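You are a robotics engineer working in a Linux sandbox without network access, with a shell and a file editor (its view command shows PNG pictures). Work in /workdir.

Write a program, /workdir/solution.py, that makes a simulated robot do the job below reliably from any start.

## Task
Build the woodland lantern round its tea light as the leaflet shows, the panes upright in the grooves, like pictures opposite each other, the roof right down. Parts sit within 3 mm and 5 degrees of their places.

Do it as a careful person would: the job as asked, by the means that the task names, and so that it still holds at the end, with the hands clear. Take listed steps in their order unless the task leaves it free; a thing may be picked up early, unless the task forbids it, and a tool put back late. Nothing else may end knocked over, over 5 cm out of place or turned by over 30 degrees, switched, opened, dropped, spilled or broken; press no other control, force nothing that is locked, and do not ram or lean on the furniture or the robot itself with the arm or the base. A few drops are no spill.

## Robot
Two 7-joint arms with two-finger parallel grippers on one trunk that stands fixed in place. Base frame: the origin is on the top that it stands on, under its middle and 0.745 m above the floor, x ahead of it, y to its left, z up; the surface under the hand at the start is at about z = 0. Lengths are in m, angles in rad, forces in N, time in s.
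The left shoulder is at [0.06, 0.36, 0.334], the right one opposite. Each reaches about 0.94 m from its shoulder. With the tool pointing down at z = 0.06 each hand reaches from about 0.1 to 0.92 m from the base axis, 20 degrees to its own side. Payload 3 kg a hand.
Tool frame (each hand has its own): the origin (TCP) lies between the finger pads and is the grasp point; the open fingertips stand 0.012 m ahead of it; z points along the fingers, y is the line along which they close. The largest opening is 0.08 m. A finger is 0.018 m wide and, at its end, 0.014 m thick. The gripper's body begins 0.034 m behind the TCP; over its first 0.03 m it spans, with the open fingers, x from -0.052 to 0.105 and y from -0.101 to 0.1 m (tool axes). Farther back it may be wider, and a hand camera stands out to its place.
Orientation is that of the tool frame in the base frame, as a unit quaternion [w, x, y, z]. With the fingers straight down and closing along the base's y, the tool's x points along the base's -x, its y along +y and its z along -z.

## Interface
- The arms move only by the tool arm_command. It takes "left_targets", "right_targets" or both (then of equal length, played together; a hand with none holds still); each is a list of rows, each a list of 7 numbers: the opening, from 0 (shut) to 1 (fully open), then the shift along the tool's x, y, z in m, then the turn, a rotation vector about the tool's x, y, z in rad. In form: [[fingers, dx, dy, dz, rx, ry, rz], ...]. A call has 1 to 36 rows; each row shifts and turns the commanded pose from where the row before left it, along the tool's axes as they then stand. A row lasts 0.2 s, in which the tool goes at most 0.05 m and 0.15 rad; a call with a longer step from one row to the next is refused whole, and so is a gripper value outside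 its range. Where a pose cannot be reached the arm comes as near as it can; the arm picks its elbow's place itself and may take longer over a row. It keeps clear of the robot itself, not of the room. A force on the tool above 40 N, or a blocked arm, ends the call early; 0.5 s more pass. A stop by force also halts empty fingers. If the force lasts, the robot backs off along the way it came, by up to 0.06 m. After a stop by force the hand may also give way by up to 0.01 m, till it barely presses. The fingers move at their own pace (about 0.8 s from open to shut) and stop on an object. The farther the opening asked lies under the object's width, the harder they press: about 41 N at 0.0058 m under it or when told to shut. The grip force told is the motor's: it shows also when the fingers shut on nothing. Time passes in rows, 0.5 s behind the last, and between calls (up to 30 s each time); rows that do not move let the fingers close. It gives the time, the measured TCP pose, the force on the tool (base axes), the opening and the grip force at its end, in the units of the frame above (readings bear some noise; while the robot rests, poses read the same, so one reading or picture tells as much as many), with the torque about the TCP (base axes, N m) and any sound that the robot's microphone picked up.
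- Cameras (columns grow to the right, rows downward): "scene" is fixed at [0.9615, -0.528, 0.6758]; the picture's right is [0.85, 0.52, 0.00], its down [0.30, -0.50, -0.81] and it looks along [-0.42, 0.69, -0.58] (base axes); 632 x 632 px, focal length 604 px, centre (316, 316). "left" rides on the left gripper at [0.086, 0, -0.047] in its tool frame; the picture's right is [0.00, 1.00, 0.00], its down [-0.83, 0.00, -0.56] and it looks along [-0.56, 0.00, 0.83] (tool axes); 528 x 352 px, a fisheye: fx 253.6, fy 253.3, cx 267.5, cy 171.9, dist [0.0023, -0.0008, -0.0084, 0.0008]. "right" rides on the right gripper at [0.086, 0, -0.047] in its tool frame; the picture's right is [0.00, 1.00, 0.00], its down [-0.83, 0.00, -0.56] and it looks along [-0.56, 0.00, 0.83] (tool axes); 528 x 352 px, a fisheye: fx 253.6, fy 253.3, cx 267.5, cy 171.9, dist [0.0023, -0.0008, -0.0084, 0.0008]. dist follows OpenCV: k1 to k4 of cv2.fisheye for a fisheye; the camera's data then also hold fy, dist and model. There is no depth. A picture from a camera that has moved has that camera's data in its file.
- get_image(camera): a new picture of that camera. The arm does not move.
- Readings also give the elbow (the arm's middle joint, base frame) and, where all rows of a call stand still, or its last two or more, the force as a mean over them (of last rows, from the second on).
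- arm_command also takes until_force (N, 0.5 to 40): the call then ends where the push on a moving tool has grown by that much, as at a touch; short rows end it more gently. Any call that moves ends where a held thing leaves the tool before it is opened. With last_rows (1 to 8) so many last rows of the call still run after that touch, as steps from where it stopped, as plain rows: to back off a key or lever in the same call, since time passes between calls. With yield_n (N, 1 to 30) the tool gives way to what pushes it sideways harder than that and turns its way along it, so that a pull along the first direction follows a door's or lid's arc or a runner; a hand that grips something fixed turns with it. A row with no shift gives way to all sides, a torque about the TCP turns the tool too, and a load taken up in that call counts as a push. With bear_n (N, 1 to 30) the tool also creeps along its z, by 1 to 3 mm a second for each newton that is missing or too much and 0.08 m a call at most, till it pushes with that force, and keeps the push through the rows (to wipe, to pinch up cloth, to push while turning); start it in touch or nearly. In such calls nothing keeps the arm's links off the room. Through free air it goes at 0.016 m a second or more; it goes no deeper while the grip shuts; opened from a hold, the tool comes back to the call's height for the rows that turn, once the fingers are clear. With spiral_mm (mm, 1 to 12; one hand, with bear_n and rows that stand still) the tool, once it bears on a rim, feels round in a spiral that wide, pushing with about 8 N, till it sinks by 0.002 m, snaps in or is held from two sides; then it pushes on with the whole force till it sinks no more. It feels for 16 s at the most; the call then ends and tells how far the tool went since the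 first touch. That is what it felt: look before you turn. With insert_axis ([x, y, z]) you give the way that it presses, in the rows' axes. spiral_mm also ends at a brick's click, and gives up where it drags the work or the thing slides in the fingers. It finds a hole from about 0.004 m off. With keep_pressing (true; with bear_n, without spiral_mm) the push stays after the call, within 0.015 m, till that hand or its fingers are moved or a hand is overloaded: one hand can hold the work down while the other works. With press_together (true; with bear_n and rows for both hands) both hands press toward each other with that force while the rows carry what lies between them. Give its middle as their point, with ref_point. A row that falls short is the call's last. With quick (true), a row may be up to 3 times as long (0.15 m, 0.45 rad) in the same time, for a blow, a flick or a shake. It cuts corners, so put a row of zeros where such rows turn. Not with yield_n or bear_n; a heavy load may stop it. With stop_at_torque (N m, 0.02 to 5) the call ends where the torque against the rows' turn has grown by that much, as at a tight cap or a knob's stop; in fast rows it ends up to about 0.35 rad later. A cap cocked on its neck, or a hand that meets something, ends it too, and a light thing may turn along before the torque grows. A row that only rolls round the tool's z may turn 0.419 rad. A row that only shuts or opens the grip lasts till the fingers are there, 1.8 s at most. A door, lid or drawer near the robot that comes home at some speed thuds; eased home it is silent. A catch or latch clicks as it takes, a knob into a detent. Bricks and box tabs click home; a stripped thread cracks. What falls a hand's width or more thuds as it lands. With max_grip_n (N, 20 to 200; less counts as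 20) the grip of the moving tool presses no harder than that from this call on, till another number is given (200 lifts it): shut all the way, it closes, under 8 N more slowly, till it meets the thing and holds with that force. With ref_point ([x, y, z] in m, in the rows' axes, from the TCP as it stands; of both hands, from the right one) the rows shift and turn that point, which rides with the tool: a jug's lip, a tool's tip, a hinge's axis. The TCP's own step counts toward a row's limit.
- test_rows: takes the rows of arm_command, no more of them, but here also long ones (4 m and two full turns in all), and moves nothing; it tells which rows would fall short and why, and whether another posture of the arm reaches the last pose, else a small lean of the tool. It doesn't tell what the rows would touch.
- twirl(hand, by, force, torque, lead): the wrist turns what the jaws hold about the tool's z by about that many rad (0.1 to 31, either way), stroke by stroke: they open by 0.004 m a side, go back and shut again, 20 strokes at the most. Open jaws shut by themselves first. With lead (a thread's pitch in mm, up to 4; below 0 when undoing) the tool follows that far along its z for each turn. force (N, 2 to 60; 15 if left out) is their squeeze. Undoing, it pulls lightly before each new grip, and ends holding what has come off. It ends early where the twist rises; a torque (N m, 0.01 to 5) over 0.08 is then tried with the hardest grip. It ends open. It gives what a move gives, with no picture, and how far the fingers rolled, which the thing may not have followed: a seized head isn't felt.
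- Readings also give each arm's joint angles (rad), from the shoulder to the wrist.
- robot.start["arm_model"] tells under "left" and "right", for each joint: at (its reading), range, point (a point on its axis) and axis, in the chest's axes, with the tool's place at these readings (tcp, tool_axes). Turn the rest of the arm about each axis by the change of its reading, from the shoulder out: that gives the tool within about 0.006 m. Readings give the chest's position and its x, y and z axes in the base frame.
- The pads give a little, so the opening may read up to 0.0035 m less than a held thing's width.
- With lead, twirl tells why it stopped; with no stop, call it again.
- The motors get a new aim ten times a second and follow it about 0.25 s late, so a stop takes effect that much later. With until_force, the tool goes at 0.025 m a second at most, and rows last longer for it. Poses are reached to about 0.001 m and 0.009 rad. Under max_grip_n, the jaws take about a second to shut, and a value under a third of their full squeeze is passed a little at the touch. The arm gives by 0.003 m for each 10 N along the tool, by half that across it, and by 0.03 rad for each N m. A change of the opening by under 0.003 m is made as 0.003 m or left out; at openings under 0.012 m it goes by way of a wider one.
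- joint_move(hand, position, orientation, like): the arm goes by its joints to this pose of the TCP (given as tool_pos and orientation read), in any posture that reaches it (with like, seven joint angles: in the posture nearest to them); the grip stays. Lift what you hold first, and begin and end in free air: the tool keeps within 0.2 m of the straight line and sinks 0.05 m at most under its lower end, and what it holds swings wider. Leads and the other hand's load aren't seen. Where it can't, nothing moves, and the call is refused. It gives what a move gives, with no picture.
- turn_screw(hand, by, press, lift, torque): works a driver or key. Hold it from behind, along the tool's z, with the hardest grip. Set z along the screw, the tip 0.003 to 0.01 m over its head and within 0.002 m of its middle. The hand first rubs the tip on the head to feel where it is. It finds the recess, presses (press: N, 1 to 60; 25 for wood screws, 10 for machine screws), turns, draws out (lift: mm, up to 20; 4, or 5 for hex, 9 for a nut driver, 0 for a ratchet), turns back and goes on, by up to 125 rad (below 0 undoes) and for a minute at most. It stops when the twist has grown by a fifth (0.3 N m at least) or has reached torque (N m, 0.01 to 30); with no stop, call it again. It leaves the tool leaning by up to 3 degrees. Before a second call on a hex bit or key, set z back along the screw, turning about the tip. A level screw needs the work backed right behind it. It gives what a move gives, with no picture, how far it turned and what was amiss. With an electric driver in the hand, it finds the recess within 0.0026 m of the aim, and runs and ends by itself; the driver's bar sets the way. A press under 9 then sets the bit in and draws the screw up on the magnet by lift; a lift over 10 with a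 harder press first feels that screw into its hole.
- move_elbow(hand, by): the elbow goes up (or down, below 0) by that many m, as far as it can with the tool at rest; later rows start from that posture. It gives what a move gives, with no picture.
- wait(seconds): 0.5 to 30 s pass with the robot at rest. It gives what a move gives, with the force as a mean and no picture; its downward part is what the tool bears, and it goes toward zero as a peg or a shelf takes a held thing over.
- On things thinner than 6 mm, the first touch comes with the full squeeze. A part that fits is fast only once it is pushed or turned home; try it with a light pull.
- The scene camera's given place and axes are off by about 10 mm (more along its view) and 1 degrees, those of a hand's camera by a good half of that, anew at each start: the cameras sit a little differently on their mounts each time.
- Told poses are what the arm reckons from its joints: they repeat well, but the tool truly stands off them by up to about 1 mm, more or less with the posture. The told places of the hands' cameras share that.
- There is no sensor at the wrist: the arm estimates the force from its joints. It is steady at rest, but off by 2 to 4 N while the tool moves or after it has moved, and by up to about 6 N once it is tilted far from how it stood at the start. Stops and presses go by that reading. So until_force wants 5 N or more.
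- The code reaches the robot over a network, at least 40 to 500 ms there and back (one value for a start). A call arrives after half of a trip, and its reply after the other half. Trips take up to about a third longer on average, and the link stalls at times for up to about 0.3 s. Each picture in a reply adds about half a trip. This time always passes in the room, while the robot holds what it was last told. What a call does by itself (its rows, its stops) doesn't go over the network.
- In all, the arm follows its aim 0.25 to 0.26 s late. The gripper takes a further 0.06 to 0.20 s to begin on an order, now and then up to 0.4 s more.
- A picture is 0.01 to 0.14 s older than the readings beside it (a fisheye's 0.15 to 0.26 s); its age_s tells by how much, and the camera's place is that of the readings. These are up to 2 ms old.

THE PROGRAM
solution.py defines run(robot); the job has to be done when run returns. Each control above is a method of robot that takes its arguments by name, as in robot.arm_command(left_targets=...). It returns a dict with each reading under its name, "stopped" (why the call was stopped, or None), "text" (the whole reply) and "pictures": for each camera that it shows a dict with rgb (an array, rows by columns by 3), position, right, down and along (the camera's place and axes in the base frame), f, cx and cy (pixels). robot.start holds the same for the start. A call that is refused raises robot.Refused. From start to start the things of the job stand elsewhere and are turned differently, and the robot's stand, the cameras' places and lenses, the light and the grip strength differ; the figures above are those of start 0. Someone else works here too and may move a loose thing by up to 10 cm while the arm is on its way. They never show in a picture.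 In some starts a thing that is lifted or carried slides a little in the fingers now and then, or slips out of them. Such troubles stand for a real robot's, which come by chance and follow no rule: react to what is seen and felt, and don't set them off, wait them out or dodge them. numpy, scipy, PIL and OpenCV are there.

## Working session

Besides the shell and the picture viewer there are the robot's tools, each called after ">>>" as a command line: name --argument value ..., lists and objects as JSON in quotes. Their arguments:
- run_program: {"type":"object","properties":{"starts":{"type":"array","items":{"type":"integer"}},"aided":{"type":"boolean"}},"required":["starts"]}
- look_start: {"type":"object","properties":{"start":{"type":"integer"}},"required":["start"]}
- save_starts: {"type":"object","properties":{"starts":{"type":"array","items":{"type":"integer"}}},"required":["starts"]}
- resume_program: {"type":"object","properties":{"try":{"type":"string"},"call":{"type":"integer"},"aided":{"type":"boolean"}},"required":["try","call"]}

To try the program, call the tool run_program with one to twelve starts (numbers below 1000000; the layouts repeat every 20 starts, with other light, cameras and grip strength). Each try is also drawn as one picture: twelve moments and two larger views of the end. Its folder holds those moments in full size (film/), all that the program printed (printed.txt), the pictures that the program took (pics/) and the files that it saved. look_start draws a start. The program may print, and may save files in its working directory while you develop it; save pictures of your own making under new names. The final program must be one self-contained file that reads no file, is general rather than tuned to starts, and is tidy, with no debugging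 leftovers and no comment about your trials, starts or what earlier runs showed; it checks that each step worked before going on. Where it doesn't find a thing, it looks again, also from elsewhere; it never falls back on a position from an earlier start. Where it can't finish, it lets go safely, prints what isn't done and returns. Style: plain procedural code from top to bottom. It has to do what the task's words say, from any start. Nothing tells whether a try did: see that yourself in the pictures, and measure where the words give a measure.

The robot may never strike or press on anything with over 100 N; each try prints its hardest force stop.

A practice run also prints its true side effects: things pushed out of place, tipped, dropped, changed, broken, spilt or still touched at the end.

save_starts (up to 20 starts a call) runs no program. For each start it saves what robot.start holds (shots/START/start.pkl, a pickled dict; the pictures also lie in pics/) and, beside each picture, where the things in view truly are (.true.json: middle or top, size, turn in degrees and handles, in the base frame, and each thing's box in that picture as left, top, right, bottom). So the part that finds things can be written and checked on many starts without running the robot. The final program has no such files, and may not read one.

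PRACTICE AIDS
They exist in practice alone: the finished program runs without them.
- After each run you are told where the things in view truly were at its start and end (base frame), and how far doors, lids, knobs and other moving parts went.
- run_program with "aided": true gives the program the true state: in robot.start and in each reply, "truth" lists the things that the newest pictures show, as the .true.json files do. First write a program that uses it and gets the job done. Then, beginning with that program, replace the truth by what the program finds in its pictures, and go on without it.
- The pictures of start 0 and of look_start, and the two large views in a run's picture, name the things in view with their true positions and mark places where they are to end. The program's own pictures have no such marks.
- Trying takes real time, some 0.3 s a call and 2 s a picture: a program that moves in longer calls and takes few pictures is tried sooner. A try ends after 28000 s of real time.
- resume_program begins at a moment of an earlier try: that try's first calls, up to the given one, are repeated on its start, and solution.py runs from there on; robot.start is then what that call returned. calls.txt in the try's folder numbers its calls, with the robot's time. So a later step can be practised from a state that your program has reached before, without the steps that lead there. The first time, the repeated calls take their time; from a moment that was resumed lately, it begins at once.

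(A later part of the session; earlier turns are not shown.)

```bash
cd /workdir && ls dev && wc -l dev/p1.py dev/p2.py && cat dev/p1.py
```

```text
base.py
core.py
dv.py
endv.py
ev.py
exp1.py
exp2.py
fallen.pkl
fp.py
fq.py
fs.py
m0.pkl
mk.sh
mont.py
moved.py
ov.py
p1.py
p1_v1.py
p2.py
p2_v1.py
show.py
st.py
t1.py
t2.py
t3.py
t4.py
t5.py
t6.py
tail.py
tl.py
vis0.py
z.py
  513 dev/p1.py
  728 dev/p2.py
 1241 total
"""Builds the woodland lantern: tea light, four posts, four panes, roof.

Every part has a small solid model.  Its edges are fitted to the pictures of the
hand cameras, which are first calibrated on the lantern's foot.  One hand sets a
part in while the other hand watches from the side.

Poses are 4 x 4 matrices in the base frame.  A part's origin is the middle of
its underside, with z up; a pane's x runs along its width.
"""
from types import SimpleNamespace as Record

import cv2
import numpy as np
from numpy.linalg import inv, norm
from scipy.ndimage import maximum_filter1d
from scipy.spatial import ConvexHull
from scipy.spatial.transform import Rotation

BOARD = 0.009           # height of the kit board
QUARTER = np.pi / 2
LIGHT, BROWN, TAN, RED, GREEN, WHITE, YELLOW = range(7)
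RANDOM = np.random.default_rng(0)


# ---------------------------------------------------------------- poses

def shift(x=0.0, y=0.0, z=0.0):
    T = np.eye(4)
    T[:3, 3] = x, y, z
    return T


def turn(x=0.0, y=0.0, z=0.0):
    T = np.eye(4)
    T[:3, :3] = Rotation.from_rotvec([x, y, z]).as_matrix()
    return T


def step(six):
    return shift(*six[:3]) @ turn(*six[3:])


def many_poses(rotations, places):
    poses = np.tile(np.eye(4), (len(places), 1, 1))
    poses[:, :3, :3], poses[:, :3, 3] = rotations.as_matrix(), places
    return poses


def offset(A, B):
    """The shift and rotation vector that lead from pose A to pose B, in A's axes."""
    D = inv(A) @ B
    return np.r_[D[:3, 3], Rotation.from_matrix(D[:3, :3]).as_rotvec()]


def apply(T, points):
    return np.asarray(points) @ T[:3, :3].T + T[:3, 3]


def unit(v):
    return v / (norm(v, axis=-1, keepdims=True) + 1e-12)


def heading(T):
    return np.arctan2(T[1, 0], T[0, 0])


def level(T):
    return shift(*T[:2, 3], BOARD) @ turn(z=heading(T))


def spread(x, y, z, about_x, about_y, about_z):
    """Six spreads given in mm and mrad."""
    return np.array([x, y, z, about_x, about_y, about_z]) / 1000


def world(frame):
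    """A frame's pose T is told in the frame that it is on, if any."""
    return frame.T if frame.on is None else world(frame.on) @ frame.T


SIDES = [turn(z=k * QUARTER) for k in range(4)]
MOUNT = shift(0.086, 0, -0.047) @ turn(-0.467, -0.467, 1.520)    # a hand camera in its tool frame, as designed
ARM_SPREAD = spread(0.6, 0.6, 0.6, 2, 2, 2)                      # how far a tool stands off its told pose
STANDING = spread(2, 2, 0.4, 3, 3, 50)                           # how far a part is off the pose it was found in
FALLEN = spread(2.5, 2.5, 2.5, 40, 40, 40)


# ---------------------------------------------------------------- models of the parts

def rings(levels, sides=4):
    """Corners of an upright solid, from its half width at several heights."""
    angles = (np.arange(sides) + 0.5) * 2 * np.pi / sides
    wide = 1 / np.cos(np.pi / sides)
    return [(r * wide * np.cos(a), r * wide * np.sin(a), z) for r, z in levels for a in angles]


def box(xs, ys, zs):
    return [(x, y, z) for x in xs for y in ys for z in zs]


def planes(corners):
    return np.unique(ConvexHull(corners).equations.round(7), axis=0)


def outline(corners, colour):
    """Edges of a convex solid: each shows where its first face is seen and its second is not."""
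    corners = np.array(corners)
    hull = ConvexHull(corners)
    edges = []
    for face, triangle, neighbours in zip(hull.equations, hull.simplices, hull.neighbors):
        for k, other in enumerate(hull.equations[neighbours]):
            a, b = corners[np.delete(triangle, k)]
            if np.cross(face[:3], other[:3]) @ (b - a) < 0:
                a, b = b, a
            if face[:3] @ other[:3] < 0.9999 and norm(b - a) > 0.0025:
                edges.append((a, b, face, other, colour))
    return edges


def marks(line, normal, colour, places=(np.eye(4),)):
    """Edges along a line on a face, with the colour on its left."""
    edges = []
    for T in places:
        points, n = apply(T, line), T[:3, :3] @ normal
        edges += [(a, b, np.r_[n, -n @ a], np.zeros(4), colour) for a, b in zip(points, points[1:])]
    return edges


def shape(pieces, edges, spacing, colour, core, yaws):
    """A model: convex pieces, samples on its edges, its main colour, a few points in it, and turns to search."""
    samples = []
    for a, b, *looks in edges:
        count = max(1, round(norm(b - a) / spacing))
        samples += [(a + (b - a) * (k + 0.5) / count, unit(b - a), *looks) for k in range(count)]
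    order = np.argsort(np.arange(len(samples)) * 0.618034 % 1)
    points, tangents, front, back, colours = (np.array(column)[order] for column in zip(*samples))
    corners = np.concatenate(pieces)
    return Record(pieces=pieces, solids=[planes(piece) for piece in pieces], corners=corners,
                  middle=corners.max(axis=0) * (0, 0, 0.5), points=points, tangents=tangents, front=front, back=back,
                  colours=colours, spacing=spacing, colour=colour, core=core, yaws=yaws)


def foot_shape():
    block = rings([(0.058, 0), (0.058, 0.0185), (0.0565, 0.020)])
    socket = rings([(0.0086, 0.0195)])[::-1]
    sockets = marks(socket + socket[:1], (0, 0, 1), LIGHT, [T @ shift(0.04, 0.04) for T in SIDES])
    return shape([block], outline(block, BROWN) + sockets, 0.004,
                 BROWN, rings([(0.028, 0.02)], 8), np.arange(18) * QUARTER / 18)


def tea_light_shape():
    body = rings([(0.0165, 0), (0.0185, 0.0025), (0.0185, 0.019)], 24)
    flame = rings([(0.0025, 0.019), (0.0045, 0.024), (0.0038, 0.029), (0.0008, 0.038)], 6)
    rim = rings([(0.0185, 0.019)], 24)
    edges = outline(body, WHITE) + marks(rim + rim[:1], (0, 0, 1), WHITE) + 3 * outline(flame, YELLOW)
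    return shape([body, flame], edges, 0.003, WHITE, rings([(0.012, 0.019)], 8), [0])


def post_shape():
    bar = rings([(0.008, 0), (0.008, 0.0975), (0.0075, 0.1)])
    grooves = (marks([(0.008, 0.0018, 0.097), (0.008, 0.0018, 0)], (1, 0, 0), LIGHT, SIDES)
               + marks([(0.008, -0.0018, 0), (0.008, -0.0018, 0.097)], (1, 0, 0), LIGHT, SIDES))
    notch = [(0.0075, -0.0027, 0.1), (0.0037, -0.0027, 0.1), (0.0037, 0.0027, 0.1), (0.0075, 0.0027, 0.1)]
    edges = outline(bar, TAN) + grooves + marks(notch, (0, 0, 1), LIGHT, SIDES)
    return shape([bar], edges, 0.003,
                 TAN, box((-0.005, 0.005), (-0.005, 0.005), (0.05, 0.085)), np.arange(6) * QUARTER / 6)


def pane_shape(colour, half_picture):
    plate = box((-0.036, 0.036), (-0.0015, 0.0015), (0.002, 0.082)) + box((-0.0347, 0.0347), (-0.0015, 0.0015), (0,))
    right = np.array([(x, 1.5, z) for x, z in half_picture]) / 1000
    picture = np.concatenate([right[::-1], right[1:] * (-1, 1, 1), right[-1:]])
    return shape([plate], outline(plate, colour) + marks(picture, (0, 1, 0), colour, SIDES[::2]), 0.003,
                 colour, [(0, 0, 0.080), (0, 0, 0.076)], np.arange(36) * np.pi / 36)


def roof_shape():
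    cap = rings([(0.058, 0), (0.058, 0.012), (0.008, 0.036)])
    knob = rings([(0.009, 0.042), (0.0105, 0.044), (0.0105, 0.052), (0.009, 0.054)], 12)
    return shape([cap, knob], outline(cap, BROWN) + outline(knob, LIGHT), 0.004,
                 BROWN, rings([(0.04, 0.02)], 8), np.arange(18) * QUARTER / 18)


FIR = [(0, 70), (12, 52), (7, 52), (17.5, 37), (10, 37), (22.5, 19.7), (4.4, 19.7), (4.4, 11.5)]    # half pictures, mm
TOADSTOOL = [(0, 67), (8.8, 65), (16, 59.2), (21, 51.2), (23, 40.2), (6.3, 40.2), (9, 13.5)]
SHAPES = {"foot": foot_shape(), "tea light": tea_light_shape(), "post": post_shape(), "roof": roof_shape(),
          "fir pane": pane_shape(GREEN, FIR), "toadstool pane": pane_shape(RED, TOADSTOOL)}


def gripper_pieces(opening):
    """The hand's body and fingers in the tool frame."""
    pieces = [box((-0.032, 0.032), (-0.101, 0.101), (-0.1, -0.034))]
    for side in (-1, 1):
        inner = side * opening / 2
        pieces.append(box((-0.009, 0.009), (inner, inner + side * 0.014), (-0.008, 0.012)))
        pieces.append(box((-0.011, 0.011), (inner + side * 0.004, inner + side * 0.028), (-0.034, -0.008)))
    return pieces


CAMERA_AND_WRIST = [box((-0.052, 0.105), (-0.03, 0.03), (-0.1, -0.034)), rings([(0.055, -0.15), (0.055, -0.1)], 8),
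                    rings([(0.14, -0.25), (0.14, -0.17), (0.09, -0.14)], 8)]


def placed(T, name):
    return [apply(T, piece) for piece in SHAPES[name].pieces]


def bulk(pieces):
    """Convex pieces as solids and as points along their edges, for measuring gaps."""
    edges = [(a, b) for piece in pieces for a, b, *_ in outline(piece, LIGHT) if tuple(a) < tuple(b)]
    return Record(solids=[planes(piece) for piece in pieces],
                  points=np.concatenate([np.linspace(a, b, 2 + int(norm(b - a) / 0.012)) for a, b in edges]))


def distance(points, solids):
    """How far each point lies from the nearest solid; below 0 inside it."""
    return np.min([(points @ solid[:, :3].T + solid[:, 3]).max(axis=-1) for solid in solids], axis=0)


def gap(moving, T, standing):
    """The least distance between a bulk at the pose T and a standing one; below 0 if they overlap."""
    return min(distance(apply(T, moving.points), standing.solids).min(),
               distance(apply(inv(T), standing.points), moving.solids).min())


# ---------------------------------------------------------------- pictures

def ramp(value, low, high):
    return np.clip((value - low) / (high - low), 0, 1)


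def colour_maps(image):
    """How much each pixel looks like each colour of the kit."""
    r, g, b = np.log(image + 8).transpose(2, 0, 1)
    warm, sunny = r - g, g - b
    wood = ramp(warm, 0.0, 0.15) * ramp(warm, 0.95, 0.7)
    return np.array([ramp(r, 3.2, 5.6) * 2,
                     wood * ramp(warm - 0.7 * sunny, 0.04, 0.16),
                     wood * ramp(sunny - 0.5 * warm, 0.0, 0.1) * ramp(g, 5.3, 5.05),
                     ramp(warm, 0.55, 1.0),
                     ramp(warm, -0.2, -0.5) * ramp(sunny, 0.05, 0.3),
                     ramp(np.minimum(r, b), 5.2, 5.4),
                     ramp(sunny - warm, 0.12, 0.35) * ramp(warm, -0.05, 0.1)], np.float32)


def groove_map(image):
    """Where a thin dark line in wood is near: what tells a lying post from the table."""
    r, g, b = np.log(image + 8).transpose(2, 0, 1)
    patch = np.ones((7, 7), np.uint8)
    return cv2.dilate(ramp(cv2.morphologyEx(g, cv2.MORPH_BLACKHAT, patch), 0.15, 0.35) * ramp(r - b, 0.5, 0.7), patch)


def make_view(picture, tool, mount, gain, hands):
    image = cv2.GaussianBlur(picture["rgb"].astype(np.float32) * np.float32(gain), (0, 0), 0.6)
    maps = colour_maps(image)
    rows, columns = image.shape[:2]
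    return Record(T=tool, told=tool, on=None, mount=mount, image=image, maps=maps, hands=hands,
                  focal=np.array([picture["f"], picture["fy"]]), dist=picture["dist"],
                  centre=np.array([picture["cx"], picture["cy"]]), size=np.array([columns, rows]))


def camera(view):
    return view.T @ view.mount.T


def pixels(view, points):
    """Where points given in the camera's frame show in its fisheye picture."""
    radius = np.hypot(points[..., 0], points[..., 1]) + 1e-12
    angle = np.arctan2(radius, points[..., 2])
    bent = angle * np.polyval([*view.dist[::-1], 1], np.minimum(angle, 1.3) ** 2)
    return points[..., :2] * (bent / radius)[..., None] * view.focal + view.centre


def in_picture(view, uv):
    return ((uv > 3) & (uv < view.size - 4)).all(axis=-1) & (norm(uv - view.centre, axis=-1) < 260)


def nearest_pixels(view, uv):
    """Rows and columns, for reading a map."""
    u, v = np.moveaxis(np.clip(np.rint(uv), 0, view.size - 1).astype(int), -1, 0)
    return v, u


def showing(model, eyes, count=None):
    """Which edge samples are on the outline or on a face well seen, from eyes in the model's frame."""
    front, back = model.front[:count], model.back[:count]
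    least = np.outer(norm(eyes - model.middle, axis=1), np.where(back.any(axis=1), 0, 0.25))
    eyes = np.c_[eyes, np.ones(len(eyes))]
    return (eyes @ front.T > least) & (eyes @ back.T <= 0)


def hidden(points, eye, solid, margin):
    """Which points lie in or behind a convex solid, grown by margin."""
    start = solid[:, :3] @ eye + solid[:, 3] - margin
    slope = (points - eye) @ solid[:, :3].T
    slope[slope == 0] = 1e-12
    crossing = -start / slope
    enter = np.where(slope < 0, crossing, 0).max(axis=1)
    leave = np.where(slope > 0, crossing, 1).min(axis=1)
    return np.maximum(enter, 0) < np.minimum(leave, 1)


def visible_edges(view, part, parts):
    """The part's edge samples that the view should show: points, tangents and colours."""
    model, T, lens = SHAPES[part.name], world(part), camera(view)
    keep = showing(model, apply(inv(T), [lens[:3, 3]]))[0]
    points, tangents = apply(T, model.points), model.tangents @ T[:3, :3].T
    uv, next_uv = (pixels(view, apply(inv(lens), p)) for p in (points, points + tangents * model.spacing))
    keep &= in_picture(view, uv) & (norm(next_uv - uv, axis=1) > np.linspace(0.3, 3, len(uv)))
    blockers = [(world(other), SHAPES[other.name].solids, 0.0015) for other in parts if other is not part]
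    for place, solids, margin in blockers + [(T, model.solids, -0.0008)] + view.hands:
        back = inv(place)
        for solid in solids:
            keep[keep] = ~hidden(apply(back, points[keep]), apply(back, lens[:3, 3]), solid, margin)
    return points[keep], tangents[keep], model.colours[keep]


def nearest_edges(view, uv, normals, colours, reach):
    """Along each normal, how far off the best edge of that colour lies, and how clear it is."""
    steps = np.arange(-reach - 2, reach + 2.1, 0.5)
    line = uv[:, None] + normals[:, None] * steps[:, None]
    across = normals[:, None, ::-1] * (-1, 1)
    profile = sum(cv2.remap(view.image, np.float32(line + k * across), None, cv2.INTER_CUBIC,
                            borderMode=cv2.BORDER_REPLICATE) for k in (-1, 0, 1)) / 3
    likeness = colour_maps(np.maximum(profile, 0))[colours, np.arange(len(uv))]
    contrast = np.clip(likeness[:, :-8] - likeness[:, 8:], 0, 1)
    shaded = colours == WHITE       # white takes any shade, so any step counts
    contrast[shaded] = ramp(norm(profile[:, :-8] - profile[:, 8:], axis=2), 10, 80)[shaded]
    slope = norm(profile[:, 2:] - profile[:, :-2], axis=2)
    before, here, after = slope[:, 2:-4], slope[:, 3:-3], slope[:, 4:-2]
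    clear = np.where((here >= before) & (here > after), contrast * here / (here + 10), 0)
    best = np.arange(len(uv)), (clear * np.exp(-0.5 * (steps[4:-4] / reach) ** 2)).argmax(axis=1)
    bend = np.minimum(before - 2 * here + after, -1e-6)[best]
    return steps[4:-4][best[1]] + 0.25 * np.clip((before - after)[best] / bend, -1, 1), clear[best]


def edge_misses(view, part, parts, reach):
    """For the part's visible edge samples: place, miss in pixels, its gradient, and clearness."""
    points, tangents, colours = visible_edges(view, part, parts)
    if not len(points):
        return points, np.zeros(0), points, np.zeros(0)
    back = inv(camera(view))
    uv = pixels(view, apply(back, points))
    motion = np.stack([pixels(view, apply(back, points + d)) - uv for d in np.eye(3) * 1e-6], axis=2) / 1e-6
    normals = unit(np.einsum("nij,nj->ni", motion, tangents))[:, ::-1] * (-1, 1)
    misses, clear = nearest_edges(view, uv, normals, colours, reach)
    return points, misses, np.einsum("ni,nij->nj", normals, motion), clear


def matches(views, part, parts):
    """For each visible edge sample of the part, whether it shows where it is expected."""
    _, misses, _, clear = map(np.concatenate, zip(*[edge_misses(v, part, parts, 2) for v in views]))
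    return (abs(misses) < 1.2) & (clear > 0.1)


def support(views, part, parts):
    matched = matches(views, part, parts)
    return matched.sum() / max(len(matched), 15)


def fit(views, targets, parts, free, reaches=(4, 3, 2, 1.5)):
    """Moves frames till the targets' edges lie on those in the pictures.

    free lists (frame, expected pose, six spreads about it); parts may hide the targets.
    """
    stiffness = np.concatenate([1 / np.maximum(spread, 1e-6) ** 2 for _, _, spread in free])
    for reach in reaches:
        rows = []
        for view in views:
            for part in targets:
                points, misses, gradient, clear = edge_misses(view, part, parts, reach)
                slopes = np.zeros((len(points), len(free), 6))
                for k, (frame, _, _) in enumerate(free):
                    sign = (frame is part or frame is part.on) - (frame is view or frame is view.mount)
                    if sign:
                        T = camera(view) if frame is view.mount else world(frame)
                        lever = np.cross(points - T[:3, 3], gradient)
                        slopes[:, k] = sign * np.c_[gradient @ T[:3, :3], lever @ T[:3, :3]]
                rows.append((slopes.reshape(-1, stiffness.size), misses, ramp(clear, 0.05, 0.4)))
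        slopes, misses, trust = map(np.concatenate, zip(*rows))
        astray = np.concatenate([offset(expected, frame.T) for frame, expected, _ in free])
        change = np.zeros(stiffness.size)
        for scale in np.geomspace(reach, max(0.5, reach / 5), 6):
            weighted = slopes.T * trust / (1 + ((misses - slopes @ change) / scale) ** 2) ** 2
            change = np.linalg.solve(weighted @ slopes + np.diag(stiffness), weighted @ misses - stiffness * astray)
        for (frame, _, _), six in zip(free, change.reshape(-1, 6)):
            frame.T = frame.T @ step(six)


# ---------------------------------------------------------------- searching

def scores(views, model, poses, samples, span=0.002):
    """For many poses at once, the mean contrast in the part's colours across its edges."""
    total, count = np.zeros(len(poses)), np.zeros(len(poses))
    for view in views:
        for first in range(0, len(poses), 3000):
            local = inv(camera(view)) @ poses[first:first + 3000]
            R, p = local[:, :3, :3], local[:, :3, 3]
            m, n = np.nonzero(showing(model, -np.einsum("mji,mj->mi", R, p), samples))
            points = np.einsum("kij,kj->ki", R[m], model.points[n]) + p[m]
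            out = np.cross(unit(points), np.einsum("kij,kj->ki", R[m], model.tangents[n]))
            inner, outer = (pixels(view, points + unit(out) * side) for side in (-span, span))
            weight = in_picture(view, inner) * norm(out, axis=1) / norm(points, axis=1)
            contrast = np.subtract(*(view.maps[(model.colours[n], *nearest_pixels(view, uv))] for uv in (inner, outer)))
            total += np.bincount(first + m, np.clip(contrast, -0.3, 0.7) * weight, len(poses))
            count += np.bincount(first + m, weight, len(poses))
    return total / np.maximum(count, 0.4 * count.max() + 1)


def best_poses(views, model, poses):
    """The likeliest of many poses, best first: quick ratings thin them out for a full one."""
    for keep, share in ((5000, 0.1), (1000, 0.3), (1000, 1)):
        if len(poses) > keep or share == 1:
            poses = poses[np.argsort(-scores(views, model, poses, int(share * len(model.points))))[:keep]]
    return poses


def nearest_views(views, point):
    """The four views that show a point best."""
    def remoteness(view):
        local = apply(inv(camera(view)), point)
        return norm(local) + (not in_picture(view, pixels(view, local)))
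    return sorted(views, key=remoteness)[:4]


def candidate(views, name, T, parts, loose):
    """Fits a part that may be at the pose T, and rates it."""
    part = Record(name=name, T=T, on=None, loose=loose)
    close = nearest_views(views, apply(T, SHAPES[name].middle))
    fit(close, [part], parts, [(part, T, 2 * loose)])
    part.share = support(close, part, parts)
    return part


def search_standing(views, name, parts, count=1, near=None):
    """Looks over the board, or near a point, for upright parts of this name other than the known parts."""
    model = SHAPES[name]
    places = np.mgrid[0.28:0.82:0.003, -0.56:0.6:0.003, BOARD:1].reshape(3, -1).T
    if near is not None:
        places = places[norm(places[:, :2] - near[:2], axis=1) < 0.045]
    for other in parts:
        inside = apply(inv(world(other)), places)[:, :2]
        room = SHAPES[other.name].corners[:, :2].max(axis=0) + model.corners[:, 1].max() * 0.8
        places = places[(abs(inside) > room).any(axis=1)]
    total, seen = np.zeros((2, len(places)))
    for view in views:
        uv = pixels(view, apply(inv(camera(view)), places[:, None] + model.core))
        total += (view.maps[model.colour][nearest_pixels(view, uv)] * in_picture(view, uv)).sum(axis=1)
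        seen += in_picture(view, uv).sum(axis=1)
    places = places[total > 0.35 * np.maximum(seen, len(model.core) * len(views) / 2)]
    poses = np.tile([turn(z=yaw) for yaw in model.yaws], (len(places), 1, 1))
    poses[:, :3, 3] = np.repeat(places, len(model.yaws), axis=0)
    poses = best_poses(views, model, poses) if len(poses) else poses
    found = []
    for _ in range(2 * count + 2):
        if not len(poses):
            break
        part = candidate(views, name, poses[0], parts + found, STANDING)
        poses = poses[norm(poses[:, :3, 3] - poses[0, :3, 3], axis=1) > 0.012]
        if part.share > 0.35 and all(norm(part.T[:3, 3] - other.T[:3, 3]) > 0.015 for other in found):
            found.append(part)
    return sorted(found, key=lambda part: -part.share)[:count]


def masked_view(view, name, parts):
    """The view with only one map left: what looks like such a part and is none of the known ones."""
    colour, maps = SHAPES[name].colour, np.zeros_like(view.maps)
    maps[colour] = groove_map(view.image) if name == "post" else view.maps[colour]
    for part in parts:
        if SHAPES[part.name].colour == colour:
            uv = pixels(view, apply(inv(camera(view)) @ world(part), SHAPES[part.name].points))
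            hull = cv2.convexHull(np.int32(uv))
            cv2.fillConvexPoly(maps[colour], hull, 0)
            cv2.polylines(maps[colour], [hull], True, 0, 7)
    return Record(**{**vars(view), "maps": maps})


def guesses(views, model, taken, count=12000):
    """Poses of a part's middle at the free spots where its colour shows most: on a face, and any way round."""
    spots = np.mgrid[0.24:0.86:0.006, -0.56:0.6:0.006, BOARD:0.15:0.008].reshape(3, -1).T
    spots = spots[distance(spots, taken) > 0]
    total, seen = np.zeros((2, len(spots)))
    for view in views:
        uv = pixels(view, apply(inv(camera(view)), spots))
        total += view.maps[model.colour][nearest_pixels(view, uv)] * in_picture(view, uv)
        seen += in_picture(view, uv)
    places = RANDOM.choice(spots[np.argsort(-total / (seen + 1.5))[:800]], count) + RANDOM.normal(0, 0.004, (count, 3))
    faces = Rotation.create_group("O")[RANDOM.integers(24, size=count)]
    flat = many_poses(Rotation.from_euler("z", RANDOM.uniform(0, 2 * np.pi, (count, 1))) * faces, places)
    flat[::2, 2, 3] = BOARD - (flat[::2, 2, :3] @ (model.corners - model.middle).T).min(axis=1)
    return np.r_[flat, many_poses(Rotation.from_quat(RANDOM.normal(size=(count, 4))), places)]


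def search_fallen(views, name, parts, fixtures):
    """Looks for a part that may lie any way round: many guesses are each improved step by step."""
    model, masked = SHAPES[name], [masked_view(view, name, parts) for view in views]
    centred, kernel = shift(*-model.middle), 0.6 * (model.points[:20] - model.middle)
    pieces = fixtures + [piece for part in parts for piece in placed(world(part), part.name)]
    taken = [planes(piece) + (0, 0, 0, 0.002) for piece in pieces] + [np.array([[0, 0, 1, 0]])]

    def rate(poses, span):
        inner = kernel @ poses[:, :3, :3].transpose(0, 2, 1) + poses[:, None, :3, 3]
        return scores(masked, model, poses @ centred, 100, span) - (distance(inner, taken).min(axis=1) < 0)

    poses, coarse = guesses(masked, model, taken), np.clip(model.corners[:, 0].max() / 6, 0.004, 0.006)
    for count, size, span in ((300, 1, coarse), (100, 0.5, 0.8 * coarse), (40, 0.25, 0.5 * coarse)):
        poses = poses[np.argsort(-rate(poses, span))[:count]]
        for _ in range(5):
            noise = RANDOM.normal(0, size, (10 * count, 6)) * (RANDOM.random((10 * count, 6)) < 0.5)
            noise[:count] = 0
            tries = np.tile(poses, (10, 1, 1)) @ many_poses(Rotation.from_rotvec(0.2 * noise[:, 3:]), 0.01 * noise[:, :3])
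            poses = tries[rate(tries, span).reshape(10, count).argmax(axis=0) * count + np.arange(count)]
    return max((candidate(views, name, T @ centred, parts, FALLEN) for T in poses), key=lambda part: part.share)
```

```bash
cd /workdir && sed -n 1,420p dev/p2.py
```

```text
# ---------------------------------------------------------------- hands

class Trouble(Exception):
    """A step did not work out."""


def tool_pose(position, yaw=0.0, pitch=0.0):
    """Fingers down, the camera looking along yaw; a pitch below 0 raises its look."""
    return shift(*position) @ turn(z=yaw) @ turn(y=np.pi + pitch)


def raised(T, height):
    return shift(z=height) @ T


def backed(tool, length):
    return tool @ shift(z=-length)


def bearing(hand, tool):
    """A tool's pose as its place, its lean about x and y, and its yaw within the turn that the wrist allows."""
    lean = unit(np.cross((0, 0, -1), tool[:3, 2])) * np.arccos(np.clip(-tool[2, 2], -1, 1))
    yaw = heading(turn(*-lean) @ tool @ turn(y=np.pi))
    return np.r_[tool[:3, 3], lean[:2], (yaw + hand.side + np.pi) % (2 * np.pi) - np.pi - hand.side]


def awkwardness(hand, tool):
    """How far the hand is turned and leant from the way that suits it best."""
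    *_, about_x, about_y, yaw = bearing(hand, tool)
    return abs(yaw + hand.side * 0.6) + 5 * (about_x ** 2 + about_y ** 2)


def partner(cell, hand):
    return cell.right if hand is cell.left else cell.left


def read(cell, reply):
    for hand in (cell.left, cell.right):
        w, x, y, z = reply[hand.name + "_orientation"]
        hand.T = shift(*reply[hand.name + "_tool_pos"]) @ turn(*Rotation.from_quat([x, y, z, w]).as_rotvec())
        hand.width = reply[hand.name + "_opening"]
        hand.force = np.array(reply[hand.name + "_ft_force"])


def between(A, B, share):
    T = A @ turn(*offset(A, B)[3:] * share)
    T[:3, 3] += (B[:3, 3] - A[:3, 3]) * share
    return T


def move(cell, hand, goals, opening=None, pace=0.04, **options):
    """Takes the tool through the goals in straight lines; tells why it stopped early, if it did.

    Rows build on the commanded pose, so hand.aim keeps track of that.
    """
    if opening is not None:
        hand.opening = opening
    path = [hand.aim]
    for goal in goals:
        start, way = path[-1], offset(path[-1], goal)
        count = int(max(1, np.ceil(norm(way[:3]) / pace), np.ceil(norm(way[3:]) / 0.12)))
        path += [between(start, goal, (k + 1) / count) for k in range(count)]
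    for first in range(0, len(path) - 1, 36):
        legs = list(zip(path[first:first + 36], path[first + 1:]))
        rows = [[hand.opening / 0.08, *offset(A, B).tolist()] for A, B in legs]
        reply = cell.robot.arm_command(**{hand.name + "_targets": rows}, **options)
        read(cell, reply)
        hand.aim = legs[-1][1]
        if reply["stopped"]:
            passed = [between(A, B, share) for A, B in legs for share in np.linspace(0, 1, 41)]
            hand.aim = min(passed, key=lambda T: norm(offset(T, hand.T) * (1, 1, 1, 0.1, 0.1, 0.1)))
            return reply["stopped"]
    return None


def move_freely(cell, hand, goals, opening=None, pace=0.04):
    """A move that ends in free air, where the tool stands as commanded: a clear difference is an error in hand.aim."""
    stopped = move(cell, hand, goals, opening, pace)
    if stopped:
        note("  stopped", stopped)
        hand.aim = hand.T
        raise Trouble(stopped)
    error = hand.T[:3, 3] - hand.aim[:3, 3]
    if norm(offset(hand.aim, hand.T) * (1, 1, 1, .1, .1, .1)) > 0.004:
        note("  off aim", hand.name, offset(hand.aim, hand.T) * 1e3, hand.force)
    if 0.0012 < norm(error) < 0.02:
        hand.aim = shift(*error) @ hand.aim


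def lower(cell, hand, depth, force):
    """Lowers the tool by depth at most, ending where it bears on something with that force."""
    stopped = move(cell, hand, [raised(hand.aim, -depth)], pace=0.004, until_force=max(5, force - max(0, hand.force[2])))
    note("  lower", round(depth * 1e3, 1), bool(stopped), hand.force, hand.T[:3, 3] * 1e3)
    return stopped


def load(cell, hand):
    return next((part for part in cell.parts if part.on is hand), None)


def hand_bulk(opening, part=None):
    return bulk(gripper_pieces(opening) + CAMERA_AND_WRIST + (placed(part.T, part.name) if part else []))


def surroundings(cell, apart_from, floor=BOARD):
    around = bulk(cell.fixtures + [piece for part in cell.parts if part is not apart_from
                                   for piece in placed(world(part), part.name)])
    around.solids.append(np.array([[0, 0, 1, -floor]]))
    return around


def travel(cell, hand, goal, opening=None):
    """Goes to the goal over whatever stands in the way, with room for a carried part to slide."""
    part = load(cell, hand)
    body, around = hand_bulk(max(hand.width, opening or 0), part), surroundings(cell, part)
    start, end = bearing(hand, hand.aim), bearing(hand, goal)
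    count = 2 + int(max(norm(end[:3] - start[:3]) / 0.03, norm(end[3:] - start[3:]) / 0.11))
    path = [shift(x, y) @ turn(a, b) @ tool_pose((0, 0, 0), yaw) for x, y, _, a, b, yaw in np.linspace(start, end, count)]
    profiles = []
    for order in (1, -1):
        height, heights = 0, []
        for T, least in zip(path[::order], np.linspace(start[2], end[2], count)[::order]):
            height = max(height, least)
            while height < 0.35 and gap(body, raised(T, height), around) < 0.025:
                height += 0.005
            heights.append(height)
        profiles.append(heights[::order])
    heights = maximum_filter1d(np.min(profiles, axis=0), 3)
    move_freely(cell, hand, [raised(T, height) for T, height in zip(path, heights)] + [goal], opening)


def stand_by(cell, hand, goal):
    if norm(offset(hand.aim, goal)) > 0.02:
        travel(cell, hand, goal, 0.08)


# ---------------------------------------------------------------- looking round

KIT = {"roof": 1, "tea light": 1, "fir pane": 2, "toadstool pane": 2, "post": 4}
LEAFLET = box((-0.36, -0.135), (-0.35, 0.3), (-0.03,)) + box((-0.28,), (-0.35, 0.3), (0.26,))    # its room, from the foot


def white_balance(rgb, otherwise):
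    """Gains that give the blue-grey kit board its usual colour."""
    r, g, b = cv2.blur(rgb[:220], (5, 5)).astype(float).transpose(2, 0, 1)
    board = (b > 1.03 * r) & (g > r) & (g > 70)
    if board.sum() < 8000:
        return otherwise
    return np.array([135, 149, 158]) / np.median(rgb[:220][board], axis=0)


def look(cell, hand):
    picture = cell.robot.get_image(camera=hand.name)["pictures"][hand.name]
    hand.gain = white_balance(picture["rgb"], hand.gain)
    grippers = [(h.T, [planes(piece) for piece in gripper_pieces(h.width)], 0.002) for h in (cell.left, cell.right)]
    return make_view(picture, hand.T, hand.mount, hand.gain, grippers)


def resting_pose(cell, hand):
    return tool_pose((0.48, cell.middle[1] + hand.side * 0.28, 0.31), 0, 0.2)


def watching_pose(cell, hand):
    return tool_pose(cell.foot.T[:3, 3] + (0.13, hand.side * 0.17, 0.17), -hand.side * 2.22, -0.55)


def survey_poses(cell, hand, nudge=(0, 0, 0)):
    """Where a hand sees its half of the board from: aslant, from above, from behind and from its resting place."""
    spot = cell.middle + np.add(nudge, (0, 0.2, 0.2)) * (1, hand.side, 1)
    return [watching_pose(cell, hand), tool_pose(spot, -hand.side * QUARTER, 0.5),
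            tool_pose(spot + (-0.03, 0, 0.02), 0, 0.2), resting_pose(cell, hand)]


def tour(cell, hand, goals):
    views = []
    for goal in goals:
        travel(cell, hand, goal)
        views.append(look(cell, hand))
    return views


def sight_foot(view, near=None):
    """Finds the foot in one picture of a camera whose place, most of all along its view, is not yet known."""
    found = []
    for depth in (0, 0.012, -0.012, 0.024, -0.024):
        view.T = view.told @ MOUNT @ shift(z=depth) @ inv(MOUNT)
        for foot in search_standing([view], "foot", [], near=near):
            foot.seen_from = view.T
            found.append(foot)
        if any(foot.share > 0.78 for foot in found):
            break
    return max(found, key=lambda foot: foot.share, default=None)


def nearest_side(T, wanted):
    """Of the four poses in which a square part looks the same, the one turned most like the wanted one."""
    return min((T @ side for side in SIDES), key=lambda T: norm(offset(T, wanted)[3:]))


def find_foot(cell):
    """Finds the foot roughly, with cameras that are not yet calibrated; the leaflet stands behind it."""
    for nudge in ((0, 0, 0), (-0.05, 0, 0.04), (0.08, 0, 0)):
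        for hand in (cell.left, cell.right):
            move_freely(cell, hand, [shift(*nudge) @ resting_pose(cell, hand)])
        feet = [sight_foot(look(cell, hand)) for hand in (cell.left, cell.right)]
        feet = [foot for foot in feet if foot and foot.share > 0.72]
        if feet:
            cell.foot = max(feet, key=lambda foot: foot.share)
            cell.foot.T = level(nearest_side(cell.foot.T, np.eye(4)))
            cell.parts, cell.middle = [cell.foot], cell.foot.T[:3, 3]
            cell.fixtures = [cell.middle + LEAFLET]
            return
    raise Trouble("the foot was not found")


def calibrate(cell, hand):
    """Finds where the camera really sits on the hand, from views of the foot all round."""
    foot = cell.foot
    centre = foot.T[:3, 3]
    around = [tool_pose(centre + (0, 0, 0.16), hand.side * 0.7), tool_pose(centre + (0.02, 0, 0.15)),
              tool_pose(centre + (0, 0, 0.16), -hand.side * QUARTER)]
    views = tour(cell, hand, around + survey_poses(cell, hand))
    good = []
    for view in views:
        seen = sight_foot(view, centre)
        view.T = view.told
        if seen and seen.share > 0.6:
            view.T = foot.T @ inv(nearest_side(seen.T, foot.T)) @ seen.seen_from
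            fit([view], [foot], [], [(view, view.T, spread(15, 15, 15, 15, 15, 15))])
            good.append(view)
    if len(good) < 5:
        raise Trouble("the foot was not seen well enough to calibrate the cameras")
    free = [(foot, level(foot.T), spread(20, 20, 0.4, 1, 1, 50)), (hand.mount, MOUNT, spread(8, 8, 15, 10, 10, 10))]
    fit(good, [foot], [], free + [(view, view.told, ARM_SPREAD) for view in good], (3, 3, 2, 1.5))
    note("cal", hand.name, len(good), offset(MOUNT, hand.mount.T) * 1e3, foot.T[:3, 3] * 1e3)
    return views[3:]


def take_stock(cell, views, sure):
    """Looks for the parts that are not known: upright ones first, if they show as well as sure, then fallen ones."""
    def missing(name):
        return KIT[name] - sum(part.name == name for part in cell.parts)

    for name in filter(missing, KIT):
        cell.parts += [part for part in search_standing(views, name, cell.parts, missing(name)) if part.share > sure]
    for name in KIT:
        for _ in range(missing(name)):
            part = search_fallen(views, name, cell.parts, cell.fixtures)
            note("  fallen", name, round(part.share, 2), apply(part.T, SHAPES[name].middle) * 1e3, "tilt", round(np.degrees(np.arccos(part.T[2, 2]))),
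                 draw=(nearest_views(views, part.T[:3, 3]), [part], cell.parts))
            if part.share > 0.4:
                cell.parts.append(part)
    note("stock", *[f"{p.name[:4]} {p.share:.2f} {(world(p)[:2, 3] * 1e3).round()}" for p in cell.parts if p.on is None])


def holders(parts):
    """The rack and the stands, as blocks round the feet of the posts and panes that stand in them."""
    sizes = {"post": (0.016, 0.022), "fir pane": (0.01, 0.028), "toadstool pane": (0.01, 0.028)}
    return [part.T[:3, 3] + box((-x, x), (-y, y), (0, 0.014))
            for part in parts if part.name in sizes for x, y in [sizes[part.name]]]


def survey(cell, nudge):
    """Looks over the board again, forgets what is no longer in its place, and searches for it."""
    views = []
    for hand in (cell.left, cell.right):
        stand_by(cell, hand, resting_pose(cell, hand))
    for hand in (cell.left, cell.right):
        views += tour(cell, hand, survey_poses(cell, hand, nudge))
    for part in list(cell.parts):
        close = nearest_views(views, world(part)[:3, 3])
        if part.on is None:
            fit(close, [part], cell.parts, [(part, part.T, part.loose)])
        matched = matches(close, part, cell.parts)
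        note("  kept?", part.name, len(matched), round(matched.mean(), 2))
        if len(matched) < 60 or matched.mean() > (0.25 if part.on else 0.45):
            continue
        if part is cell.foot:
            for foot in search_standing(views, "foot", [other for other in cell.parts[1:] if other.on is None]):
                part.T = nearest_side(foot.T, part.T)
        else:
            forget(cell, part)
    take_stock(cell, views, 0.75)


def forget(cell, part):
    cell.parts = [other for other in cell.parts if other is not part]


# ---------------------------------------------------------------- taking hold

FINGERTIP = 0.012


def grip(x, z, angle, width, opening, squeeze=200, feel=0.0, about=0.0, roll=0.0):
    """A way to hold a part: the tool's pose in the part's frame, and what the jaws read there.

    The jaws open as wide as opening on the way in and out, and go up to feel deeper if nothing is in their way.
    """
    return Record(T=turn(z=about) @ shift(x, 0, z) @ turn(y=angle) @ turn(z=roll),
                  width=width, opening=opening, squeeze=squeeze, feel=feel)


# A part is set in with its first grip, from above; the others are for picking it up when it has fallen.
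PANE_GRIPS = ([grip(0, 0.066, np.pi, 0.003, 0.018)]
              + [grip(x, 0.014, 0, 0.003, 0.018, roll=roll) for x in (-0.02, 0, 0.02) for roll in (0, np.pi)]
              + [grip(-0.022, z, QUARTER, 0.003, 0.018) for z in (0.014, 0.028)]
              + [grip(-0.012, z, QUARTER, 0.072, 0.08, 20, 0.005, QUARTER) for z in (0.012, 0.022, 0.032)])
GRIPS = {"tea light": [grip(0, 0.021, np.pi, 0.0365, 0.058, 20)],
         "post": [grip(0, 0.084, np.pi, 0.016, 0.028)]
         + [grip(-0.008, z, QUARTER + lean, 0.016, 0.028, feel=0.005)
            for z in (0.015, 0.03, 0.045) for lean in (-0.6, -0.3, 0, 0.3)],
         "roof": [grip(0, 0.047, np.pi, 0.021, 0.044), grip(0, -0.008, 0, 0.009, 0.024, feel=0.004)],
         "fir pane": PANE_GRIPS, "toadstool pane": PANE_GRIPS}
GRIPS["roof"][1].T = shift(y=0.0535) @ GRIPS["roof"][1].T
TURNS = {"tea light": 24, "post": 4, "roof": 4, "fir pane": 2, "toadstool pane": 2}


def ways_round(part, T):
    """The poses in which the part looks as it does at T, the same way up."""
    return [T @ turn(z=2 * np.pi * k / TURNS[part.name]) for k in range(TURNS[part.name])]


def choose_grip(cell, hand, part):
    """The grip that leaves the hand most room and suits it best, or None if there is no room at all."""
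    lowest = apply(part.T, SHAPES[part.name].corners)[:, 2].min()
    around = surroundings(cell, part, min(lowest, BOARD) - 0.005)
    poses = ways_round(part, part.T)
    if part.name == "post":
        poses += ways_round(part, part.T @ shift(z=0.1) @ turn(x=np.pi))
    options = []
    for k, way in enumerate(GRIPS[part.name]):
        upright = [T for T in poses if (T @ way.T)[2, 2] < -0.6]
        body = hand_bulk(way.opening) if upright else None
        for T in upright:
            room = min(gap(body, backed(T @ way.T, length), around) for length in (0, 0.025, 0.05))
            merit = min(room, 0.008) / 0.002 - awkwardness(hand, T @ way.T) / (2 if k else 1) - (3 if k else 0)
            options.append((room > -0.002, merit, room, T, way))
    if not options:
        return None
    roomy, _, room, part.T, way = max(options, key=lambda option: option[:2])
    note("  choose", [w is way for w in GRIPS[part.name]].index(True), round(room * 1e3, 1), bearing(hand, part.T @ way.T)[3:])
    return way if roomy else None


def check_hold(hand, part):
    if hand.width < part.grip.width - 0.0025:
        raise Trouble("it slipped from the fingers")


def take(cell, hand, part, way):
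    """From a little way off: looks closely, goes in and shuts the jaws on the part."""
    view = look(cell, hand)
    fit([view], [part], cell.parts, [(part, part.T, part.loose)], (6, 4, 3, 2, 1.5))
    note("  look", round(support([view], part, cell.parts), 2), world(part)[:3, 3] * 1e3, draw=([view], [part], cell.parts))
    if support([view], part, cell.parts) < 0.4:
        raise Trouble("it is not where it was seen")
    grasp = world(part) @ way.T
    move(cell, hand, [backed(grasp, 0.035)])
    if move(cell, hand, [backed(grasp, way.feel / 2)], until_force=10):
        raise Trouble("the fingers met something on their way")
    if way.feel:
        met = move(cell, hand, [backed(grasp, -way.feel)], pace=0.001, until_force=5)
        note("  feel", bool(met), offset(grasp, hand.T) * 1e3, hand.force)
    move(cell, hand, [hand.aim], 0, max_grip_n=way.squeeze)
    note("  grip", hand.width, offset(grasp, hand.T) * 1e3, hand.force)
    if abs(hand.width - way.width) > 0.002:
        raise Trouble("the grip missed it")
    x, _, z = offset(hand.T, grasp)[:3]
    part.T, part.on, part.grip = shift(x, 0, z) @ inv(way.T), hand, way


def pick(cell, hand, part, way):
    part.rest = part.T
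    travel(cell, hand, backed(part.T @ way.T, 0.05), way.opening)
    take(cell, hand, part, way)
    move(cell, hand, [backed(hand.aim, 0.02)], pace=0.01)
    check_hold(hand, part)


def let_go(cell, hand, way, length):
    move(cell, hand, [hand.aim], min(0.08, way.width + 0.014))
    move_freely(cell, hand, [backed(hand.aim, length)], pace=0.02)


def follow_slide(cell, views, part, gripped, loose):
    """Tries whether the pictures fit clearly better if the part has slid or swivelled between the fingers."""
    swivels = [turn(y=angle) @ gripped for angle in np.arange(-0.6, 0.61, 0.025)]
    slides = [shift(x, 0, z) for x in np.arange(-0.012, 0.013, 0.002) for z in np.arange(-0.012, 0.034, 0.002)]
    poses = (np.array(slides)[:, None] @ np.array(swivels)).reshape(-1, 4, 4)
    fit(views, [part], cell.parts, [(part, part.T, loose)], (5, 4, 3, 2))
    tracked, before = part.T, matches(views, part, cell.parts)
    part.T = inv(part.on.T) @ best_poses(views, SHAPES[part.name], part.on.T @ poses)[0]
    fit(views, [part], cell.parts, [(part, part.T, loose)], (4, 3, 2))
    after = matches(views, part, cell.parts)
    gain = after.sum() - (~after).sum() - before.sum() + (~before).sum()
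    if norm(offset(tracked, part.T) * (1, 1, 1, 0.03, 0.03, 0.03)) > 0.001:
        note("  slide?", gain, f"{before.sum()}/{len(before)} {after.sum()}/{len(after)}", offset(tracked, part.T) * 1e3)
    if gain < 20 or after.mean() < 0.55:
        part.T = tracked


def hand_over(cell, giver, part):
    """Passes a part that had fallen to the other hand, which takes it by its top."""
    taker, way = partner(cell, giver), GRIPS[part.name][0]
    giving, taking = hand_bulk(part.grip.opening), hand_bulk(way.opening)
    spot = cell.foot.T[:3, 3] + (0.12, 0, 0.19)
    across = unit(part.grip.T[:3, 2] - way.T[:3, 2])
    facing = turn(*Rotation.align_vectors([(0, -giver.side, 0)], [across])[0].as_rotvec())
    options = []
    for roll in np.arange(24) * np.pi / 12:
        tool = shift(*spot) @ turn(y=roll) @ facing @ shift(*-SHAPES[part.name].middle) @ inv(part.T)
        for T in ways_round(part, part.T):
            room = gap(taking, T @ way.T, giving)
            merit = min(room, 0.012) / 0.001 - awkwardness(giver, tool) - awkwardness(taker, tool @ T @ way.T)
            options.append((merit, tool, T))
    _, tool, part.T = max(options, key=lambda option: option[0])
    note("  pass", gap(taking, part.T @ way.T, giving), bearing(giver, tool)[3:], bearing(taker, tool @ part.T @ way.T)[3:])
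```

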